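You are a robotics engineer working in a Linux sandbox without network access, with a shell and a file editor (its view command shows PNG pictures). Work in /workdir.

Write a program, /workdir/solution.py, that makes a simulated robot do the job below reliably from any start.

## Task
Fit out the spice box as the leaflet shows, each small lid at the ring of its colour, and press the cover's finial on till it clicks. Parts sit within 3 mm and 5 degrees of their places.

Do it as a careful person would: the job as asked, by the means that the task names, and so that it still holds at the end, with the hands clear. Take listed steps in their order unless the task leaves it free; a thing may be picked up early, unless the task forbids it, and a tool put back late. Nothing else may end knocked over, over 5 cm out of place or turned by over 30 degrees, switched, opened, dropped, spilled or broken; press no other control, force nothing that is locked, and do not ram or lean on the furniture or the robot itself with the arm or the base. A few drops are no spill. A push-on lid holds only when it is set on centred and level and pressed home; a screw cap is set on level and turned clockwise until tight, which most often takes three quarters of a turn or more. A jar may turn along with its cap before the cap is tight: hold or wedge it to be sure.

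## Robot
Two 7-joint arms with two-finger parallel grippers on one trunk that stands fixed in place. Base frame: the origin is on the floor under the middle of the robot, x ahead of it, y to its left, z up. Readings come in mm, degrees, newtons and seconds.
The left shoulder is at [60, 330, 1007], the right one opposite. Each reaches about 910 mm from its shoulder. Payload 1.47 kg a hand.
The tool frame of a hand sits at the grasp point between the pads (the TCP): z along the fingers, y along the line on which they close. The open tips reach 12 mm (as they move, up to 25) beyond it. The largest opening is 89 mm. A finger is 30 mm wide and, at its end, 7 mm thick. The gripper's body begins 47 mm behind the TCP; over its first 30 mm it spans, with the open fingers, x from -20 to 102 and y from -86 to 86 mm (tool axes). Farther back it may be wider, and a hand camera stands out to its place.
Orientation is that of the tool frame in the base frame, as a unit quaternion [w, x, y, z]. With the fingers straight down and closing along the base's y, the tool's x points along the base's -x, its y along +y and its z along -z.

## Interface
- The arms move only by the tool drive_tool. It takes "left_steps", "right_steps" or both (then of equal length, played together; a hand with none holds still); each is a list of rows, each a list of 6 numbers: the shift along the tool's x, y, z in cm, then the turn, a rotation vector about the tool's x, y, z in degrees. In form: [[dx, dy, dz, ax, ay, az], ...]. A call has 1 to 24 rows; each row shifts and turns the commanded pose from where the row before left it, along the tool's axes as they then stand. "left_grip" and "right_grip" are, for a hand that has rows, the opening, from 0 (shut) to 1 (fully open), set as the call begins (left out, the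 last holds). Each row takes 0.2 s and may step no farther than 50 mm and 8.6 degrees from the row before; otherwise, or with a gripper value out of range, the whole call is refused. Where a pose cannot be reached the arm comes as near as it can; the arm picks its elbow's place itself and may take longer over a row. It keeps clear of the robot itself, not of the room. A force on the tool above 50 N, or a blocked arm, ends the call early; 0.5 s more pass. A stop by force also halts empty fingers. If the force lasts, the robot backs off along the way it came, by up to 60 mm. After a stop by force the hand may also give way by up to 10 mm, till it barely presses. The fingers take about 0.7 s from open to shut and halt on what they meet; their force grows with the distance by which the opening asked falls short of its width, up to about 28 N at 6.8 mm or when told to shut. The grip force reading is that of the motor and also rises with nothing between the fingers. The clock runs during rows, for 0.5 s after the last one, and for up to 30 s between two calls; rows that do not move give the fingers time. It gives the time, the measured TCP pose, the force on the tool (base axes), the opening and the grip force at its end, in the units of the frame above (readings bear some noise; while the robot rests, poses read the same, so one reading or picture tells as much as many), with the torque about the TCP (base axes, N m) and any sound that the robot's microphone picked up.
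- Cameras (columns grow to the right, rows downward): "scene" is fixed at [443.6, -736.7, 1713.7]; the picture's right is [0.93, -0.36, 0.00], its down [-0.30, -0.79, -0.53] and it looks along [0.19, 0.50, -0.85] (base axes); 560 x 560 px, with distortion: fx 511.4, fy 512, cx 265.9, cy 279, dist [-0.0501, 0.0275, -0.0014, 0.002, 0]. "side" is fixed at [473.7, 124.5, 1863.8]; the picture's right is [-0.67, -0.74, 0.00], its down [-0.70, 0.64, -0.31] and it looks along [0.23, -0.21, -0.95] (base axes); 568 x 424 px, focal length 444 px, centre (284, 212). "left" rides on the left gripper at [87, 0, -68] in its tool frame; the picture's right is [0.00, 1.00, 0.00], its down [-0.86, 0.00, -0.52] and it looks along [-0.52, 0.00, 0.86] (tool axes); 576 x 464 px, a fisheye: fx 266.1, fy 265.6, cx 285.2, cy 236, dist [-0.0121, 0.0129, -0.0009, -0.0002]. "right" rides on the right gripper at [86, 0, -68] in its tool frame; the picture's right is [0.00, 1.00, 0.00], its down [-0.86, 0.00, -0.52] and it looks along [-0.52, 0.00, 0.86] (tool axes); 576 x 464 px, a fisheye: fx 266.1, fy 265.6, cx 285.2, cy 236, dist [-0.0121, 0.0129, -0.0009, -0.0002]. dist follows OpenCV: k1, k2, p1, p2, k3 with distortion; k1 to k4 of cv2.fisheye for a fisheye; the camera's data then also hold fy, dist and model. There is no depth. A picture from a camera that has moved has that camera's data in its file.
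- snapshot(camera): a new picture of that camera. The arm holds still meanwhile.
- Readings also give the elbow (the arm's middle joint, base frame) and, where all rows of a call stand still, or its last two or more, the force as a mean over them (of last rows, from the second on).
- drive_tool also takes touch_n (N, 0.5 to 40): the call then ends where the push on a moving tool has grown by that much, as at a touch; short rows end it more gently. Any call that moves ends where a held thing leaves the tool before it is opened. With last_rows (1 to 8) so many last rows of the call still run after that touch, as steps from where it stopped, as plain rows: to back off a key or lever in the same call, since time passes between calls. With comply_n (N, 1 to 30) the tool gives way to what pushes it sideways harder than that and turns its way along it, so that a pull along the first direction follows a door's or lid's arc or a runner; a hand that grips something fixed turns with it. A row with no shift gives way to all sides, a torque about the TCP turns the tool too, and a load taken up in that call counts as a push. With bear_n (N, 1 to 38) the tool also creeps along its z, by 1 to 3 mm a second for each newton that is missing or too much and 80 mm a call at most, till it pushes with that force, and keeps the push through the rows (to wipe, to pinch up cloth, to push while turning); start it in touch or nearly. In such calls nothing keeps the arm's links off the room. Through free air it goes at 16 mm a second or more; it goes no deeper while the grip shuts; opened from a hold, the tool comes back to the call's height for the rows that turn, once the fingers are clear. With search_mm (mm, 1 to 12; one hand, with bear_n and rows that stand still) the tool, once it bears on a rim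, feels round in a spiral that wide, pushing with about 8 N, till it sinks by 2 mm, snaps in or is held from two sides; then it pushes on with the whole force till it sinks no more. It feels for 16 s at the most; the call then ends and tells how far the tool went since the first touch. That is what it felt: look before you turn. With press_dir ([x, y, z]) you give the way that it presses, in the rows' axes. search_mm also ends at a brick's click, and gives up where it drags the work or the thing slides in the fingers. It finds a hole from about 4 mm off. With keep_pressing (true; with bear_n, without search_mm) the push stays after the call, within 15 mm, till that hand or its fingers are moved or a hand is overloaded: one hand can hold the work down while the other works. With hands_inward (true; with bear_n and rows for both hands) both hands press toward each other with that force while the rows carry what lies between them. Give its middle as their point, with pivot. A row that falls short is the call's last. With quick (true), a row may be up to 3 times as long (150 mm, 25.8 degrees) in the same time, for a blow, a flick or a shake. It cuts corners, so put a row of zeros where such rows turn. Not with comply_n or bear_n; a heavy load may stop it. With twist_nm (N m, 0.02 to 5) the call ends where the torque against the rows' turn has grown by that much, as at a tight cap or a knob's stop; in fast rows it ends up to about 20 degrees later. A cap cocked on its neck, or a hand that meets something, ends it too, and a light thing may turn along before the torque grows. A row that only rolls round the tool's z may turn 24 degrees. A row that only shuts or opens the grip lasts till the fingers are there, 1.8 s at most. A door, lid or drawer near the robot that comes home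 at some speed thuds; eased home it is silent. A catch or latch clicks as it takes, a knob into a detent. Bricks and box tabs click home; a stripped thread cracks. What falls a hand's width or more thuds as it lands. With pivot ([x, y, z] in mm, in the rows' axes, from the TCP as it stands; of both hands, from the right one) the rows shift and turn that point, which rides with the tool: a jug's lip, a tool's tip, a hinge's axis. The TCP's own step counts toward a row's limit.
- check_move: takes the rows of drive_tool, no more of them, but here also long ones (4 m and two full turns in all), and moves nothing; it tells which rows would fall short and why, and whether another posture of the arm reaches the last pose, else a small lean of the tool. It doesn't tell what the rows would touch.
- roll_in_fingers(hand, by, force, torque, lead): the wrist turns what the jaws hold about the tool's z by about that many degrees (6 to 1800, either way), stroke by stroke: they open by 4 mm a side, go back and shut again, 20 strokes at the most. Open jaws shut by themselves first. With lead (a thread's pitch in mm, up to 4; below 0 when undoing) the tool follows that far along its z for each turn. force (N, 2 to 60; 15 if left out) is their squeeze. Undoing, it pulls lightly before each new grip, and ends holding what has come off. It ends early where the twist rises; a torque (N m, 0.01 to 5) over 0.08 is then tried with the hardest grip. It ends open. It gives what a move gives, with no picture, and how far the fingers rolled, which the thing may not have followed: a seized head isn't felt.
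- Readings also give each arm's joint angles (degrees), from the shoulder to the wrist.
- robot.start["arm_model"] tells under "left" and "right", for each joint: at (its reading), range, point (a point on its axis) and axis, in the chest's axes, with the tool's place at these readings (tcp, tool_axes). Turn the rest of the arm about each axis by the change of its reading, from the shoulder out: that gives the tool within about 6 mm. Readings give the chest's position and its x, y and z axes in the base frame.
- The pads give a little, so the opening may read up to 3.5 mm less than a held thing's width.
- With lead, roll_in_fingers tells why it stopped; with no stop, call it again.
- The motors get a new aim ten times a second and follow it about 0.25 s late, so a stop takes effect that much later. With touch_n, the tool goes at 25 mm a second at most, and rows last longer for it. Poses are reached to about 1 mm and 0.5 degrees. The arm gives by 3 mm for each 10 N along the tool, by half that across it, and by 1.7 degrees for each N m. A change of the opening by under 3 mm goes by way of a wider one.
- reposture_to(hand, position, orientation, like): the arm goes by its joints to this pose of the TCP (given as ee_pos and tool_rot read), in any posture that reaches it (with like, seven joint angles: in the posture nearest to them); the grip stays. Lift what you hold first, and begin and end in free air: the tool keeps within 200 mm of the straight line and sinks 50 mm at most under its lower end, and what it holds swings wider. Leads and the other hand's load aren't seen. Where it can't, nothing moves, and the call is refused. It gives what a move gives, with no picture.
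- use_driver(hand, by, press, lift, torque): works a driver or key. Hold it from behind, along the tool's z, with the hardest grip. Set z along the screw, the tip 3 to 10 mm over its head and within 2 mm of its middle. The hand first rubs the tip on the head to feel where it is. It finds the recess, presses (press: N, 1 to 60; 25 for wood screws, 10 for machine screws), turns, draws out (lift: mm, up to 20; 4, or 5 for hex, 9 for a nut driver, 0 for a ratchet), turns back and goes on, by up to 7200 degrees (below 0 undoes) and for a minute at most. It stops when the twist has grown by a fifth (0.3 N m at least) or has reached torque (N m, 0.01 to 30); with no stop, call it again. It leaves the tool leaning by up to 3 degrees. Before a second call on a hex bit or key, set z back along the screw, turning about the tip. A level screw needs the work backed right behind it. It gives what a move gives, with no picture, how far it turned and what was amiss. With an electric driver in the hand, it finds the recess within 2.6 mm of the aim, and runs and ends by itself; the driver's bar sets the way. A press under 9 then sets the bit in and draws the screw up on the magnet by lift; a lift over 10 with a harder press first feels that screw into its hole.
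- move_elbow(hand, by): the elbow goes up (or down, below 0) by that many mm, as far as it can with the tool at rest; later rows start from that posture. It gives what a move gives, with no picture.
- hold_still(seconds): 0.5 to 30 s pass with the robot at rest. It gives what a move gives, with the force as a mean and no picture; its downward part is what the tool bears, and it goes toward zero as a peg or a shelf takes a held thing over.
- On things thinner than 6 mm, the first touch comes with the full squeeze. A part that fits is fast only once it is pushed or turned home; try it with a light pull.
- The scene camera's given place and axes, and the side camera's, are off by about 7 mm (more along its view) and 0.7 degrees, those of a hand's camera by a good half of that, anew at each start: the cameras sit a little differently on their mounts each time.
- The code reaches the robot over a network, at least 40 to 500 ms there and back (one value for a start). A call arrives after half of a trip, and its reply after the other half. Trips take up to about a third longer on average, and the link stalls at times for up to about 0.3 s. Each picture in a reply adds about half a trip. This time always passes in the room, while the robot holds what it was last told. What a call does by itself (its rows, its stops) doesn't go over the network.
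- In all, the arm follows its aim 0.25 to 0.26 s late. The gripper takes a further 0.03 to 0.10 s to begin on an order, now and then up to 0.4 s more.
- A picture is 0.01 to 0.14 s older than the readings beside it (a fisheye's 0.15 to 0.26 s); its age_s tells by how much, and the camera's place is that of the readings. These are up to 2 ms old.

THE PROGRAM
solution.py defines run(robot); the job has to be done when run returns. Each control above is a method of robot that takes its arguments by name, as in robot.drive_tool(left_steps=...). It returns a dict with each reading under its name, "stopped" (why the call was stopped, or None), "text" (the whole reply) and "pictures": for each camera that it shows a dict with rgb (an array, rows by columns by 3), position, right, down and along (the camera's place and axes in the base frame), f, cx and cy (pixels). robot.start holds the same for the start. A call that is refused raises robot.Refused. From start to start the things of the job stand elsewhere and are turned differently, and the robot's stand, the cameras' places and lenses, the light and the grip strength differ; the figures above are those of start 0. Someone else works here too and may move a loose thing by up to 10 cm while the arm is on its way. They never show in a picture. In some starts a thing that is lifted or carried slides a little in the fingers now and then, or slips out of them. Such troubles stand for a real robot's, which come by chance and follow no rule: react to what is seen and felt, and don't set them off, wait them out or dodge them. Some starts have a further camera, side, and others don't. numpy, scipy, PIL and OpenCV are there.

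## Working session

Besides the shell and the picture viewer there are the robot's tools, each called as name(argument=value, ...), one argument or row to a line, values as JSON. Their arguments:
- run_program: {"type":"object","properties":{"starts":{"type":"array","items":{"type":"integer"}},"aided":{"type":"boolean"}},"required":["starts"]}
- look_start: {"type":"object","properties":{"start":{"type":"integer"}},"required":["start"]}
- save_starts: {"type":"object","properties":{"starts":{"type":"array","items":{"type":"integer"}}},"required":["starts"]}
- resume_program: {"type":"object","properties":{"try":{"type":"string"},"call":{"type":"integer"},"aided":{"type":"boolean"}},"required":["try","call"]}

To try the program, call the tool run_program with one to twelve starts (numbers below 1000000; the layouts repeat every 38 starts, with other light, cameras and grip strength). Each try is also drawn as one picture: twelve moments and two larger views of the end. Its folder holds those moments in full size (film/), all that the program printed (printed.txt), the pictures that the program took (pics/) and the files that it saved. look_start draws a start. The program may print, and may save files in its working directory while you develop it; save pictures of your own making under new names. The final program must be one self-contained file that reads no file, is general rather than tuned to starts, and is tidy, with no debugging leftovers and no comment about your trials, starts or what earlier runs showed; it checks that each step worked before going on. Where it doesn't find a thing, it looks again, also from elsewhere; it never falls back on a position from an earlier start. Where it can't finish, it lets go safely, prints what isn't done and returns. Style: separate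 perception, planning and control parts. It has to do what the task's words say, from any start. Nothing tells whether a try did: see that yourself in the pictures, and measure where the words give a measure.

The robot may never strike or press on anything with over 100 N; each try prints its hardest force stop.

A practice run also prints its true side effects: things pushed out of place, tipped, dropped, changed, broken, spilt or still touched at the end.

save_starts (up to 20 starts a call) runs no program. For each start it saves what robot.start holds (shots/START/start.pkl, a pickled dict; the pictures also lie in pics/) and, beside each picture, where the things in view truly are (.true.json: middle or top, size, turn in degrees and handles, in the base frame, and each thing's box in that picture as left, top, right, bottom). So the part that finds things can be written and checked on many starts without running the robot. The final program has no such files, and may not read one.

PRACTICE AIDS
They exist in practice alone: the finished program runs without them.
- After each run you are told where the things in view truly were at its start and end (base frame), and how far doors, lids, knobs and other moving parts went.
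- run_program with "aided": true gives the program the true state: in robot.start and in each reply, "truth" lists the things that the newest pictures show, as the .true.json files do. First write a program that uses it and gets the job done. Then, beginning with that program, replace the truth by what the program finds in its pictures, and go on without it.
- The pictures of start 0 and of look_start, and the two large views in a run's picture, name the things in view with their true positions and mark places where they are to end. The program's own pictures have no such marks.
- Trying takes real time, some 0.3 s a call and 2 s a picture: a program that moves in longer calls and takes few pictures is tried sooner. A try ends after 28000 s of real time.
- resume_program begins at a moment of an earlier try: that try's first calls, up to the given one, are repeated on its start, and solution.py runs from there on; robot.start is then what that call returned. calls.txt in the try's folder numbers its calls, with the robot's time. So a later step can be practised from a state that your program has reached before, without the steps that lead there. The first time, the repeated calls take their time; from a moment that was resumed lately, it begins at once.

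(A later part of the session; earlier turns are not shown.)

```bash
cd /workdir && wc -l src/*.py && cat src/a_head.py src/b_perception.py
```

```text
  170 src/a_head.py
  440 src/b_perception.py
  214 src/b_strays.py
  266 src/c_planning.py
  159 src/d_control.py
  612 src/e_job.py
 1861 total
"""Fit out the spice box: liner, eight cups, eight lids, cover, finial.

The box stands near the end of the arms' reach, so the hands lean outward and pinch with the
lower corner of their fingers. The hand's camera is then on top and looks down on what it holds.

Lengths are in mm, angles in degrees, forces in newtons; places are in the base frame.
"""
import contextlib
import copy
import functools
import itertools
from collections import namedtuple
from dataclasses import dataclass

import cv2
import numpy as np
from scipy.ndimage import gaussian_filter, gaussian_filter1d, maximum_filter
from scipy.optimize import least_squares, linear_sum_assignment
from scipy.spatial.transform import Rotation

# ======================================================================================
# The parts and the robot
# ======================================================================================

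BENCH_HEIGHT = 740.0                                  # first guess; measured on the liner
BENCH_EDGE = 535.0                                    # its front edge's x
LINER_PLACES = [(820, 130), (700, 250), (720, 0), (760, -150)]    # where the liner is looked for
WORK_AREA = ((480.0, 1020.0), (-780.0, 480.0))        # x and y range that is searched

# Heights count from the underside of each part.
BOX_RADIUS, BOX_RIM, BOX_HEIGHT, BOX_FLOOR = 104.5, (98.3, 100.3), 30.0, 4.0
KEY_BASE, KEY_APEX, KEY_WIDTH, KEY_HEIGHT = 98.3, 91.0, 15.0, 20.0
LINER_RADIUS, LINER_HEIGHT, HOLE_PITCH, RING = 97.0, 16.0, 68.2, (25.0, 28.5)
SPAN, SPAN_DEPTH, SPAN_OPENING = 60.0, 12.0, 84.0      # the pinch in two holes with one between
COVER_STEPS = ((105.0, 40.0), (75.0, 50.0), (15.0, 70.0))    # radii and heights of cylinders that hold it
LINER_TOP = BOX_FLOOR + LINER_HEIGHT

# A round part: the circles that it is known by and their height; how high, how wide and from
# what opening it is pinched; the height of its underside once it is seated, and how far above
# that it begins to engage.
Kind = namedtuple("Kind", "name radius height mark mark_height pinch width opening seat lead")
CUP = Kind("cup", 23.0, 36.0, (21.0, 23.0), 36.0, 25.0, 46.0, 66.0, 4.0, 16.0)
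LID = Kind("lid", 23.7, 26.0, (18.9, 23.7), 8.0, 13.0, 14.0, 40.0, 34.0, 6.0)
COVER = Kind("cover", 105.0, 70.0, (12.0,), 62.5, 52.5, 24.0, 50.0, 22.0, 8.0)
FINIAL = Kind("finial", 12.3, 28.0, (12.3,), 22.0, 9.0, 26.0, 50.0, 84.5, 9.0)
BOSS = Kind("boss", 15.0, 20.0, (12.0,), 12.5, 2.5, 24.0, 50.0, 72.0, 0.0)    # the brass top of the cover
CONTENTS = (None, CUP, LID)                           # what a hole shows as it is filled

# The parts' sections as radius and height, from the underside round to the top.
PROFILES = {CUP: ((0, 0), (23, 0), (23, 36), (21, 36), (21, 2), (0, 2)),
            LID: ((0, 0), (20, 0), (20, 6), (23.7, 6.5), (23.7, 8), (4, 8.5), (4, 14), (7.3, 14), (7.3, 25), (0, 25)),
            FINIAL: ((0, 0), (10.5, 0), (10.5, 3.5), (8, 7), (12, 13), (13, 19), (11, 23), (6, 26.5), (0, 28)),
            BOSS: ((0, 0), (15, 0), (12, 3), (12, 12.5), (3.5, 12.5), (3.5, 20), (0, 20)),
            COVER: ((0, 0), (105, 0), (105, 25), (60, 44), (15, 50), (12, 50), (12, 62.5), (0, 70))}
# Where a fallen part may be pinched: how far along its axis from its middle, and how wide it is there.
WAISTS = {CUP: ((0, 46.0), (9, 46.0), (-9, 46.0)), LID: ((6.5, 14.0), (-6, 47.0)),
          FINIAL: ((3, 26.0),), COVER: ((24, 24.0),)}

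# The rings, anticlockwise from the liner's notch as on the leaflet; the middle one is last.
COLOURS = ("red", "orange", "yellow", "green", "blue", "purple", "black", "white")
PAINT = {"red": (195, 45, 40), "orange": (235, 115, 35), "yellow": (240, 200, 45),
         "green": (55, 140, 65), "blue": (50, 85, 170), "purple": (130, 60, 155),
         "black": (45, 43, 42), "white": (230, 225, 212)}

LID_PAINT = (9.0, 16.5)                               # the radii between which a lid is painted

FULL_OPENING, FINGER_HALF_WIDTH = 89.0, 15.0
SHOULDERS = {"left": (60.0, 330.0, 0.0), "right": (60.0, -330.0, 0.0)}    # from the chest
ARM_LENGTH, WRIST_OFFSET, HAND_LENGTH = 649.0, 76.0, 247.0
UP = np.array([0.0, 0.0, 1.0])

Pose = namedtuple("Pose", "place axes")
Obstacle = namedtuple("Obstacle", "top radius")        # an upright cylinder; top is its top's middle


def heading(azimuth):
    """The level unit vector(s) at this angle from the base's x."""
    angle = np.radians(azimuth)
    return np.stack([np.cos(angle), np.sin(angle), np.zeros_like(angle)], -1)


def azimuth_of(vector):
    return float(np.degrees(np.arctan2(vector[1], vector[0])))


def wrapped(angle):
    return (angle + 180.0) % 360.0 - 180.0


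def turned(rotation_vector):
    return Rotation.from_rotvec(rotation_vector, degrees=True).as_matrix()


def turn_between(first, second):
    """The rotation vector, in the first axes, that brings them onto the second."""
    return Rotation.from_matrix(first.T @ second).as_rotvec(degrees=True)


def at_height(place, height):
    return np.array([place[0], place[1], height], float)


def raised(pose, height):
    return Pose(pose.place + height * UP, pose.axes)


def backed(pose, way):
    """A hand's pose drawn back level, against the lean of its fingers."""
    return Pose(pose.place - way * heading(azimuth_of(pose.axes[:, 2])), pose.axes)


def composed(frame, pose):
    """A pose that is given in a frame, in the base frame."""
    return Pose(frame.place + frame.axes @ pose.place, frame.axes @ pose.axes)


def seen_from(frame, pose):
    """A pose in the base frame, in the given frame."""
    return Pose(frame.axes.T @ (pose.place - frame.place), frame.axes.T @ pose.axes)


def lean_of(pose):
    """The angle between a pose's z and the vertical."""
    return float(np.degrees(np.arccos(np.clip(pose.axes[2, 2], -1.0, 1.0))))


def apart(first, second):
    """The level distance between two places."""
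    return float(np.hypot(first[0] - second[0], first[1] - second[1]))


def unit(vectors):
    return vectors / (np.linalg.norm(vectors, axis=-1, keepdims=True) + 1e-9)


def gaps(points, obstacles):
    """How far each point is outside the nearest of the obstacles."""
    gap = np.full(len(points), np.inf)
    for top, radius in obstacles:
        gap = np.minimum(gap, np.maximum(np.hypot(*(points[:, :2] - top[:2]).T) - radius, points[:, 2] - top[2]))
    return gap


def depth_below(kind, ups):
    """How far below its middle a part's lowest point is, for each direction of its axis."""
    slant = np.hypot(ups[..., 0], ups[..., 1])
    return np.max([radius * slant - (height - kind.height / 2) * ups[..., 2] for radius, height in PROFILES[kind]], axis=0)


def hole_offsets(notch):
    """The holes' middles from the liner's middle, in the order of COLOURS."""
    return np.vstack([HOLE_PITCH * heading(notch + (np.arange(7) + 0.5) * 360 / 7), np.zeros(3)])


def tip_reach(opening):
    """How far the finger tips stand beyond the TCP; the linkage swings them out as it shuts."""
    return float(np.interp(opening, (0, 22, 49, 70, 89), (24.3, 25.3, 22.8, 18.5, 12.3)))


def hand_blocks(opening):
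    """Fingers, knuckles, links and body as (x, y, z) ranges in the tool frame."""
    tip, gap, half = tip_reach(opening), opening / 2, FINGER_HALF_WIDTH
    side = (((-half, half), (gap, gap + 7), (tip - 15, tip)),
            ((-half, half), (gap, gap + 11.5), (tip - 48, tip - 15)),
            ((-half, half), (gap + 2, gap + 25), (tip - 66, tip - 42)),
            ((-half, half), (gap, min(gap + 62, 86)), (-60, tip - 58)))
    mirrored = tuple((x, (-y[1], -y[0]), z) for x, y, z in side)
    return side + mirrored + (((-20, 20), (-86, 86), (-77, -47)),)


# ======================================================================================
# Perception
# ======================================================================================

Circle = namedtuple("Circle", "middle score")
LEAST_MERITS = (0.45, 0.5, 0.6)                       # how well each of CONTENTS has to show


def picture_axes(picture):
    left, _, right = np.linalg.svd(np.column_stack([picture[k] for k in ("right", "down", "along")]))
    return left @ right


class Mount:
    """Where a camera sits on its tool: as given, and the correction (shift, turn) found for it."""

    def __init__(self, picture, tool):
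        self.axes = tool.axes.T @ picture_axes(picture)
        self.place = tool.axes.T @ (np.asarray(picture["position"], float) - tool.place)
        self.correction = np.zeros(6)


class View:
    """A picture of a hand's fisheye camera, with its geometry and a mask of the hand itself."""

    def __init__(self, picture, mount, tcp, opening):
        self.image = np.asarray(picture["rgb"], np.float32)
        self.focal = np.array([picture["f"], picture["fy"]])
        self.centre = np.array([picture["cx"], picture["cy"]])
        self.bend = np.asarray(picture["dist"], float)
        self.mount = mount
        self.tool = Pose(tcp, picture_axes(picture) @ mount.axes.T)
        self.correct(mount.correction)
        self.clear = self._clear_of_hand(opening)

    def correct(self, correction):
        self.place = self.tool.place + self.tool.axes @ (self.mount.place + correction[:3])
        self.axes = self.tool.axes @ self.mount.axes @ turned(correction[3:6])

    def within(self, frame):
        """The same view with all places counted in another frame, whose x-y plane is then the level."""
        view = copy.copy(self)
        view.place, view.axes = seen_from(frame, Pose(self.place, self.axes))
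        return view

    def _stretch(self, angle):
        square, k = angle * angle, self.bend
        return 1 + square * (k[0] + square * (k[1] + square * (k[2] + square * k[3])))

    def project(self, points):
        local = (points - self.place) @ self.axes
        aside = np.hypot(local[..., 0], local[..., 1]) + 1e-9
        angle = np.arctan2(aside, local[..., 2])
        return local[..., :2] * (angle * self._stretch(angle) / aside)[..., None] * self.focal + self.centre

    def on_level(self, pixels, height):
        """Where the rays of these pixels meet a level plane."""
        flat = (pixels - self.centre) / self.focal
        bent = np.linalg.norm(flat, axis=-1, keepdims=True) + 1e-12
        angle = bent
        for _ in range(6):
            angle = bent / self._stretch(angle)
        rays = np.concatenate([flat * np.sin(angle) / bent, np.cos(angle)], -1) @ self.axes.T
        return self.place + rays * (height - self.place[2]) / rays[..., 2:]

    def sample(self, points):
        """The colours at a 2-D array of points, and which of the points the camera can see."""
        pixels = self.project(points).astype(np.float32)
        return (cv2.remap(self.image, pixels, None, cv2.INTER_CUBIC),
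                cv2.remap(self.clear, pixels, None, cv2.INTER_NEAREST))

    def _clear_of_hand(self, opening):
        rows, columns = self.image.shape[:2]
        clear = np.zeros((rows, columns), np.uint8)
        cv2.circle(clear, tuple(int(c) for c in self.centre), columns // 2 - 4, 1, -1)
        for block in hand_blocks(opening):
            grid = np.stack(np.meshgrid(*(np.linspace(*span, 4) for span in block)), -1).reshape(-1, 3)
            pixels = self.project(self.tool.place + grid @ self.tool.axes.T)
            cv2.fillConvexPoly(clear, cv2.convexHull(pixels.round().astype(np.int32)), 0)
        return cv2.erode(clear, np.ones((7, 7), np.uint8), borderValue=0).astype(np.float32)


def level_grid(xs, ys, height):
    return np.stack(np.broadcast_arrays(xs[:, None], ys[None, :], float(height)), -1)


def grid_around(middle, half, step):
    offsets = np.arange(-round(half / step), round(half / step) + 1) * step
    return level_grid(middle[0] + offsets, middle[1] + offsets, middle[2])


def correlate(field, kernel):
    return cv2.filter2D(field.astype(np.float32), -1, kernel.astype(np.float32), borderType=cv2.BORDER_CONSTANT)


def kernel_offsets(radius, step):
    offsets = np.arange(-int(radius / step) - 1, int(radius / step) + 2) * step
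    return np.meshgrid(offsets, offsets, indexing="ij")


def ring_map(view, grid, radii):
    """For each grid point: how well edges run along circles round it (-1..1), and the share seen.

    Only the edges' direction counts, so bright steel that mirrors the bench is found as well."""
    step = grid[1, 0, 0] - grid[0, 0, 0]
    colours, seen = view.sample(grid)
    colours = cv2.GaussianBlur(colours, (0, 0), 0.6 / step)
    along_x, along_y = np.gradient(colours, step, axis=(0, 1))
    xx, yy, xy = (along_x ** 2).sum(-1), (along_y ** 2).sum(-1), (along_x * along_y).sum(-1)
    weight = seen / (xx + yy + 25.0)
    x, y = kernel_offsets(max(radii) + 2, step)
    band = sum(np.exp(-0.5 * ((np.hypot(x, y) - radius) / 0.6) ** 2) for radius in radii)
    band /= band.sum()
    double = 2 * np.arctan2(y, x)
    total = correlate((xx - yy) * weight, band * np.cos(double)) + correlate(2 * xy * weight, band * np.sin(double))
    share = correlate(seen, band)
    return total / np.maximum(share, 0.5), share


def brassiness(colours):
    red, green, blue = np.moveaxis(np.maximum(colours, 0.0), -1, 0)
    return (np.minimum(green, 2 * red - green) - blue) / (red + 15.0)


def brass_map(view, grid, radii):
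    """For each grid point: how much brassier a disc is than its surroundings, and the share seen."""
    step, radius = grid[1, 0, 0] - grid[0, 0, 0], radii[0]
    colours, seen = view.sample(grid)
    brass = np.clip(brassiness(colours), 0.1, 0.6) * seen
    distance = np.hypot(*kernel_offsets(2 * radius, step))
    disc, border = distance < radius, (distance > 1.3 * radius) & (distance < 2 * radius)
    share = correlate(seen, disc / disc.sum())
    inside = correlate(brass, disc / disc.sum()) / np.maximum(share, 0.5)
    outside = correlate(brass, border) / np.maximum(correlate(seen, border), 1.0)
    return inside - outside, share


def refine_circle(view, middle, radii, free_height=False):
    """Centres concentric level circles on the edges of the picture, to a fraction of a pixel."""
    middle, step = np.array(middle, float), 0.1
    spokes = heading(np.linspace(0, 360, int(np.clip(4 * max(radii), 72, 240)), endpoint=False))
    for span, stride in ((1.5, 0.3), (0.6, 0.1)):
        lengths = np.arange(min(radii) - 4.5, max(radii) + 4.5, step)
        colours, seen = view.sample(middle + spokes[:, None] * lengths[None, :, None])
        edge = np.linalg.norm(gaussian_filter1d(colours, 3.0, axis=1, order=1), axis=-1) * seen / step
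        edge /= edge.max(1, keepdims=True) + 10.0
        shifts = np.arange(-span, span + 1e-6, stride)
        trials = np.stack(np.meshgrid(shifts, shifts, shifts if free_height else [0.0]), -1).reshape(-1, 3)
        outward = trials[:, :2] @ spokes[:, :2].T + trials[:, 2:]
        votes = sum(edge[np.arange(len(spokes)), np.rint((radius + outward - lengths[0]) / step).astype(int)]
< truncated 6 characters >              for radius in radii).mean(1)
        weights = np.exp((votes - votes.max()) / (0.01 * votes.max() + 1e-9))
        shift_x, shift_y, growth = weights @ trials / weights.sum()
        middle += (shift_x, shift_y, 0.0)
        middle = view.place + (middle - view.place) * np.mean(radii) / (np.mean(radii) + growth)
    return middle


def find_circle(view, guess, radii, reach, free_height=False):
    """The best level circle of these radii within reach of the guess."""
    step = 0.5 if max(radii) + reach < 60 else 1.0
    grid = grid_around(guess, reach + max(radii) + 4, step)
    score, _ = ring_map(view, grid, radii)
    score[np.linalg.norm(grid - guess, axis=-1) > reach] = -1.0
    best = np.unravel_index(score.argmax(), score.shape)
    return Circle(refine_circle(view, grid[best], radii, free_height), float(score[best]))


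def paint_at(view, middle, inner, outer):
    """The colour of a painted band, from those of its pixels that have the least glare."""
    spokes = heading(np.arange(0, 360, 5.0))
    colours, seen = view.sample(middle + spokes[:, None] * np.linspace(inner, outer, 5)[None, :, None])
    colours = colours[seen > 0]
    if len(colours) < 30:
        return None
    return np.median(colours[colours.min(1) <= np.percentile(colours.min(1), 60)], axis=0)


def paint_traits(colours):
    """A colour's tint, or its lightness as far as it is grey; both depend little on the light."""
    colours = np.maximum(np.asarray(colours, float), 0.0)
    top, least = colours.max(-1, keepdims=True), colours.min(-1, keepdims=True)
    vivid = np.minimum((top - least) / (top + 10.0) / 0.4, 1.0) ** 2
    tint = (colours - least) / (1.12 * top - least + 8.0)
    return np.concatenate([vivid * tint, (1 - vivid) * 0.4 * np.log((top + 10.0) / 115.0)], -1)


def paint_mismatch(colour):
    """How unlike each of COLOURS this colour is."""
    if colour is None:
        return np.ones(len(COLOURS))
    return np.array([np.linalg.norm(paint_traits(colour) - paint_traits(PAINT[name])) for name in COLOURS])


class Liner(namedtuple("Liner", "middle notch score")):
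    """The liner lying level: the middle of its top and the direction of its notch."""

    @property
    def pose(self):
        return Pose(self.middle, turned(self.notch * UP))

    def hole(self, hole):
        return self.middle + hole_offsets(self.notch)[hole]


def hole_mark(kind):
    """The circles that show at a hole with this kind of part on top, and their height over the liner."""
    return (RING, 0.0) if kind is None else (kind.mark, kind.seat + kind.mark_height - LINER_TOP)


def match_holes(view, guess, reach, notches, fitted):
    """The place and turn of the liner at which the most of its holes' circles show."""
    edge, maps = int(LINER_RADIUS) + 5, {}
    for kind in set(fitted):
        radii, height = hole_mark(kind)
        grid = grid_around(guess + height * UP, reach + edge, 1.0)
        maps[kind] = cv2.dilate(ring_map(view, grid, radii)[0], np.ones((3, 3), np.uint8))
    size, best = len(grid) - 2 * edge, Liner(guess, 0.0, -1.0)
    for notch in notches:
        corners = edge + np.rint(hole_offsets(notch)[:, :2]).astype(int)
        total = np.mean([maps[kind][i:i + size, j:j + size] for kind, (i, j) in zip(fitted, corners)], axis=0)
        i, j = np.unravel_index(total.argmax(), total.shape)
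        if total[i, j] > best.score:
            best = Liner(at_height(grid[i + edge, j + edge], guess[2]), notch, float(total[i, j]))
    return best


def find_liner(view, guess, reach):
    """The liner with empty holes: the middle of its top, and the direction of its notch."""
    best = match_holes(view, guess, reach, np.arange(0, 360 / 7, 1.5), [None] * 8)
    paints = [paint_mismatch(paint_at(view, find_circle(view, hole, RING, 4).middle, RING[0] + 1.2, RING[1] - 1.2))
              for hole in best.middle + hole_offsets(best.notch)[:7]]
    first = min(range(7), key=lambda start: sum(paints[(start + k) % 7][k] for k in range(7)))
    return best._replace(notch=wrapped(best.notch + first * 360 / 7))


def circle_at_hole(view, liner, hole, kind, reach=3.0):
    radii, height = hole_mark(kind)
    return find_circle(view, liner.hole(hole) + height * UP, radii, reach)


def follow_liner(view, liner, fitted, reach):
    """The liner in the box, from what stands in its holes; None if too little of that shows."""
    turns = np.arange(-24, 25, 1.5) if reach > 20 else np.arange(-4.5, 5, 1.5)
    rough = match_holes(view, liner.middle, reach, liner.notch + turns, fitted)
    circles = [circle_at_hole(view, rough, hole, kind) for hole, kind in enumerate(fitted)]
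    good = [hole for hole, circle in enumerate(circles) if circle.score > 0.5]
    if len(good) < (4 if reach > 20 else 3):
        return None
    seen = np.array([circles[hole].middle[:2] for hole in good])
    fit = least_squares(lambda x: (x[:2] + hole_offsets(x[2])[good, :2] - seen).ravel(),
                        np.r_[rough.middle[:2], rough.notch], loss="soft_l1", f_scale=0.5).x
    return Liner(at_height(fit, liner.middle[2]), fit[2], rough.score)


def ring_pixels(view, liner, reach):
    """The index and the pixel of the middle of each ring that shows well."""
    rings = [find_circle(view, hole, RING, reach, True) for hole in liner.middle + hole_offsets(liner.notch)]
    good = [k for k, ring in enumerate(rings) if ring.score > 0.5]
    return good, view.project(np.array([rings[k].middle for k in good]).reshape(-1, 3))


def calibrate(views, liners):
    """Finds the camera's correction from several views of the liner at rest.

    Returns it with the liner's pose and the worst view's usual miss in pixels."""
    def misses(unknowns):
        holes = unknowns[6:9] + hole_offsets(unknowns[9])
        for view in views:
            view.correct(unknowns[:6])
        return [view.project(holes[good]) - pixels for view, (good, pixels) in zip(views, sightings)]

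    def residuals(unknowns):
        return np.r_[np.concatenate(misses(unknowns)).ravel(), unknowns[:3] / 20, unknowns[3:6] / 2]

    fit = np.r_[views[0].mount.correction, liners[0].middle, liners[0].notch]
    for reach in (5, 3, 2):
        sightings = [ring_pixels(view, liner, reach) for view, liner in zip(views, liners)]
        fit = least_squares(residuals, fit, loss="soft_l1", f_scale=0.5).x
        worst = max(np.median(np.linalg.norm(miss, axis=1)) if len(miss) > 2 else np.inf for miss in misses(fit))
        liners = [Liner(fit[6:9], fit[9], liners[0].score)] * len(views)
    return fit[:6], liners[0], worst


def liner_pose(view, pose):
    """The liner's full pose (x toward the notch) from a rough one; None if too few of its rings show."""
    for reach in (9, 4):
        local = view.within(pose)
        good, pixels = ring_pixels(local, Liner(np.zeros(3), 0.0, 0.0), reach)
        if len(good) < 4:
            return None
        holes = hole_offsets(0.0)[good]
        fit = least_squares(lambda x: (local.project(x[:3] + holes @ turned(x[3:]).T) - pixels).ravel(),
                            np.zeros(6), loss="soft_l1", f_scale=0.3)
        pose = composed(pose, Pose(fit.x[:3], turned(fit.x[3:])))
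    trace("liner_pose", len(good), np.median(np.abs(fit.fun)), pose.place, lean_of(pose))  #dbg
    return pose if np.median(np.abs(fit.fun)) < 0.8 else None


def rim_line(view, rim):
    """The share of a cup's rim, with its middle at this place, that shows as a bright line."""
    radii = np.array([19.5, 20.3, 21.6, 22.4, 23.7, 24.5])
    colours, seen = view.sample(rim + heading(np.arange(0, 360, 5.0))[:, None] * radii[None, :, None])
    inside, on, outside = colours[seen.all(1)].reshape(-1, 3, 6).mean(2).T + 10.0
    return np.sum(on > 1.05 * np.maximum(inside, outside)) / max(len(on), 36)


def smoothness(view, rim):
    """How much the disc within a cup's rim looks like its smooth underside (0..1), not like its hollow."""
    grid = grid_around(rim, 19, 1.0)
    colours, seen = view.sample(grid)
    inside = (np.linalg.norm(grid - rim, axis=-1) < 18.5) & (seen > 0)
    if inside.sum() < 600:
        return 0.0
    light = np.log(cv2.GaussianBlur(np.abs(colours).mean(-1), (0, 0), 1.0) + 10.0)[inside]
    x, y, _ = (grid - rim)[inside].T
    shading = np.column_stack([np.ones_like(x), x, y, x * x, x * y, y * y])
    roughness = np.std(light - shading @ np.linalg.lstsq(shading, light, rcond=None)[0])
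    return np.interp(roughness, (0.02, 0.045), (1.0, 0.0))


def views_of_hole(views, liner, hole):
    """Those of the views in which the hand doesn't hide the hole."""
    rim = liner.hole(hole) + 20 * UP + CUP.radius * heading(np.arange(0, 360, 10.0))[:, None]
    return [view for view in views if view.sample(rim)[1].mean() >= 0.75]


def hole_merits(view, liner, hole):
    """How well a hole shows each of CONTENTS, the lid being of its ring's colour."""
    middle = liner.hole(hole)
    _, cup, lid = circles = [circle_at_hole(view, liner, hole, kind, 1.5) for kind in CONTENTS]
    mismatch = paint_mismatch(paint_at(view, lid.middle + UP, *LID_PAINT))
    return (np.array([circle.score - 0.1 * max(apart(circle.middle, middle) - 1.0, 0) for circle in circles])
            + (-0.2, 0.3 * (rim_line(view, cup.middle) - 0.4) - 0.4 * smoothness(view, cup.middle),
               mismatch.min() - mismatch[hole] - max(mismatch[hole] - 0.4, 0)))


def hole_content(views, liner, hole):
    """What a hole most likely shows, how much better than need be, and how much better than anything else."""
    merits = [hole_merits(view, liner, hole) for view in views_of_hole(views, liner, hole)]
    merits = np.mean(merits or [np.zeros(len(CONTENTS))], axis=0)
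    second, best = np.argsort(merits)[-2:]
    trace("hole", hole, len(views), merits)  #dbg
    return CONTENTS[best], merits[best] - LEAST_MERITS[best], merits[best] - merits[second]


def lid_rise(views, liner, hole):
    """How far above its seat a lid is, by where the views' lines of sight to it meet."""
    views = views_of_hole(views, liner, hole)
    if len(views) < 2:
        return 0.0
    middles = [circle_at_hole(view, liner, hole, LID).middle for view in views]
    across = [np.eye(3) - np.outer(ray, ray) for ray in unit(np.subtract(middles, [view.place for view in views]))]
    return np.linalg.solve(sum(across), sum(plane @ middle for plane, middle in zip(across, middles)))[2] - middles[0][2]


def lids_askew(views, liner, holes):
    """Those of the holes whose lid stands higher than the rest, with its plug on the cup's rim."""
    rises = [lid_rise(views, liner, hole) for hole in holes]
    trace("rises", holes, np.array(rises))  #dbg
    return [hole for hole, rise in zip(holes, rises) if rise > np.clip(np.median(rises), -1.0, 1.2) + 1.7]


def find_key(view, box):
    """The direction of the brass key inside the box whose rim's middle is given, or None."""
    depth, across, height = np.meshgrid(np.linspace(0.05, 0.85, 5), np.linspace(-1, 1, 9), (0.5, 0.75, 1.0))
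    outward = (KEY_BASE + depth * (KEY_APEX - KEY_BASE)).ravel()
    aside = (across * (1 - depth) * KEY_WIDTH / 2).ravel()
    angles = np.arange(-180, 180, 0.2)
    points = (box + heading(angles)[:, None] * outward[:, None] + heading(angles + 90)[:, None] * aside[:, None]
              + UP * (height.ravel() * KEY_HEIGHT - BOX_HEIGHT)[:, None])
    colours, seen = view.sample(points)
    brass = np.clip(brassiness(colours), 0.0, 0.45).mean(1)
    flank = 50
    contrast = brass - np.maximum(np.roll(brass, flank), np.roll(brass, -flank))
    contrast[maximum_filter(1 - seen.min(1), 2 * flank + 1, mode="wrap") > 0] = 0.0
    best = int(contrast.argmax())
    if contrast[best] < 0.08:
        return None
    near = np.arange(-flank, flank + 1)
    weights = np.maximum(brass[(best + near) % len(angles)] - (brass[best] - 0.6 * contrast[best]), 0.0)
    return float(angles[best] + 0.2 * weights @ near / weights.sum())


def survey_map(views, height, radii, measure):
    """Joins the views' score maps on one level. A circle at another height doesn't add up."""
    xs, ys = (np.arange(*span, 1.0) for span in WORK_AREA)
    total, weights, count = (np.zeros((len(xs), len(ys)), np.float32) for _ in range(3))
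    for view in views:
        near = np.abs(ys - view.place[1]) < 300 + max(radii)
        grid = level_grid(xs, ys[near], height)
        score, share = measure(view, grid, radii)
        seen = share > 0.6
        weight = seen * (300.0 / np.linalg.norm(grid - view.place, axis=-1)) ** 2
        total[:, near] += weight * cv2.dilate(score, np.ones((3, 3), np.uint8))
        weights[:, near] += weight
        count[:, near] += seen
    score = total / (weights + 1e-6) * np.where(count > 1, 1.0, 0.7)
    peaks = np.argwhere((score == maximum_filter(score, 31)) & (score > 0.05))
    return sorted((Circle(np.array([xs[i], ys[j], height]), float(score[i, j])) for i, j in peaks),
                  key=lambda circle: -circle.score)


@dataclass(eq=False)
class Part:
    """A loose part: the middle of its underside and, for a lid, how unlike each colour it is."""
    kind: Kind
    place: np.ndarray
    mismatch: np.ndarray = None


def lid_mismatch(views, place):
    """How unlike each of COLOURS the lid at this place is, by the views that see it best."""
    disc = place + (LID.mark_height + 1) * UP
    paints = [paint_at(view, disc, *LID_PAINT) for view in sorted(views, key=lambda view: apart(view.place, disc))]
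    return np.mean([paint_mismatch(paint) for paint in paints if paint is not None][:3] or [paint_mismatch(None)], axis=0)


def find_parts(views, bench, box):
    """The loose parts that stand upright on the bench, the surest first."""
    parts = []

    def add(kind, circle):
        place = at_height(circle.middle, bench)
        if (apart(place, box) > BOX_RADIUS + kind.radius - 15
                and all(apart(place, part.place) > part.kind.radius + kind.radius - 12 for part in parts)):
            parts.append(Part(kind, place, lid_mismatch(views, place) if kind is LID else None))
            trace("part", kind.name, place[:2], circle.score, "" if kind is not LID else (COLOURS[parts[-1].mismatch.argmin()], np.sort(parts[-1].mismatch)[:2]))  #dbg
            return True
        return False

    small = [(kind, circle) for kind in (CUP, LID)
             for circle in survey_map(views, bench + kind.mark_height, kind.mark, ring_map) if circle.score > 0.52]
    for kind, circle in sorted(small, key=lambda found: -found[1].score):
        add(kind, circle)
    bosses = [circle for circle in survey_map(views, bench + COVER.mark_height, COVER.mark, brass_map) if circle.score > 0.1]
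    any(add(COVER, next((boss for boss in bosses if apart(boss.middle, skirt.middle) < 45), skirt))
        for skirt in survey_map(views, bench + 10, (BOX_RADIUS,), ring_map) if skirt.score > 0.25)
    any(add(FINIAL, circle) for circle in survey_map(views, bench + FINIAL.mark_height, FINIAL.mark, brass_map) if circle.score > 0.12)
    return parts
```

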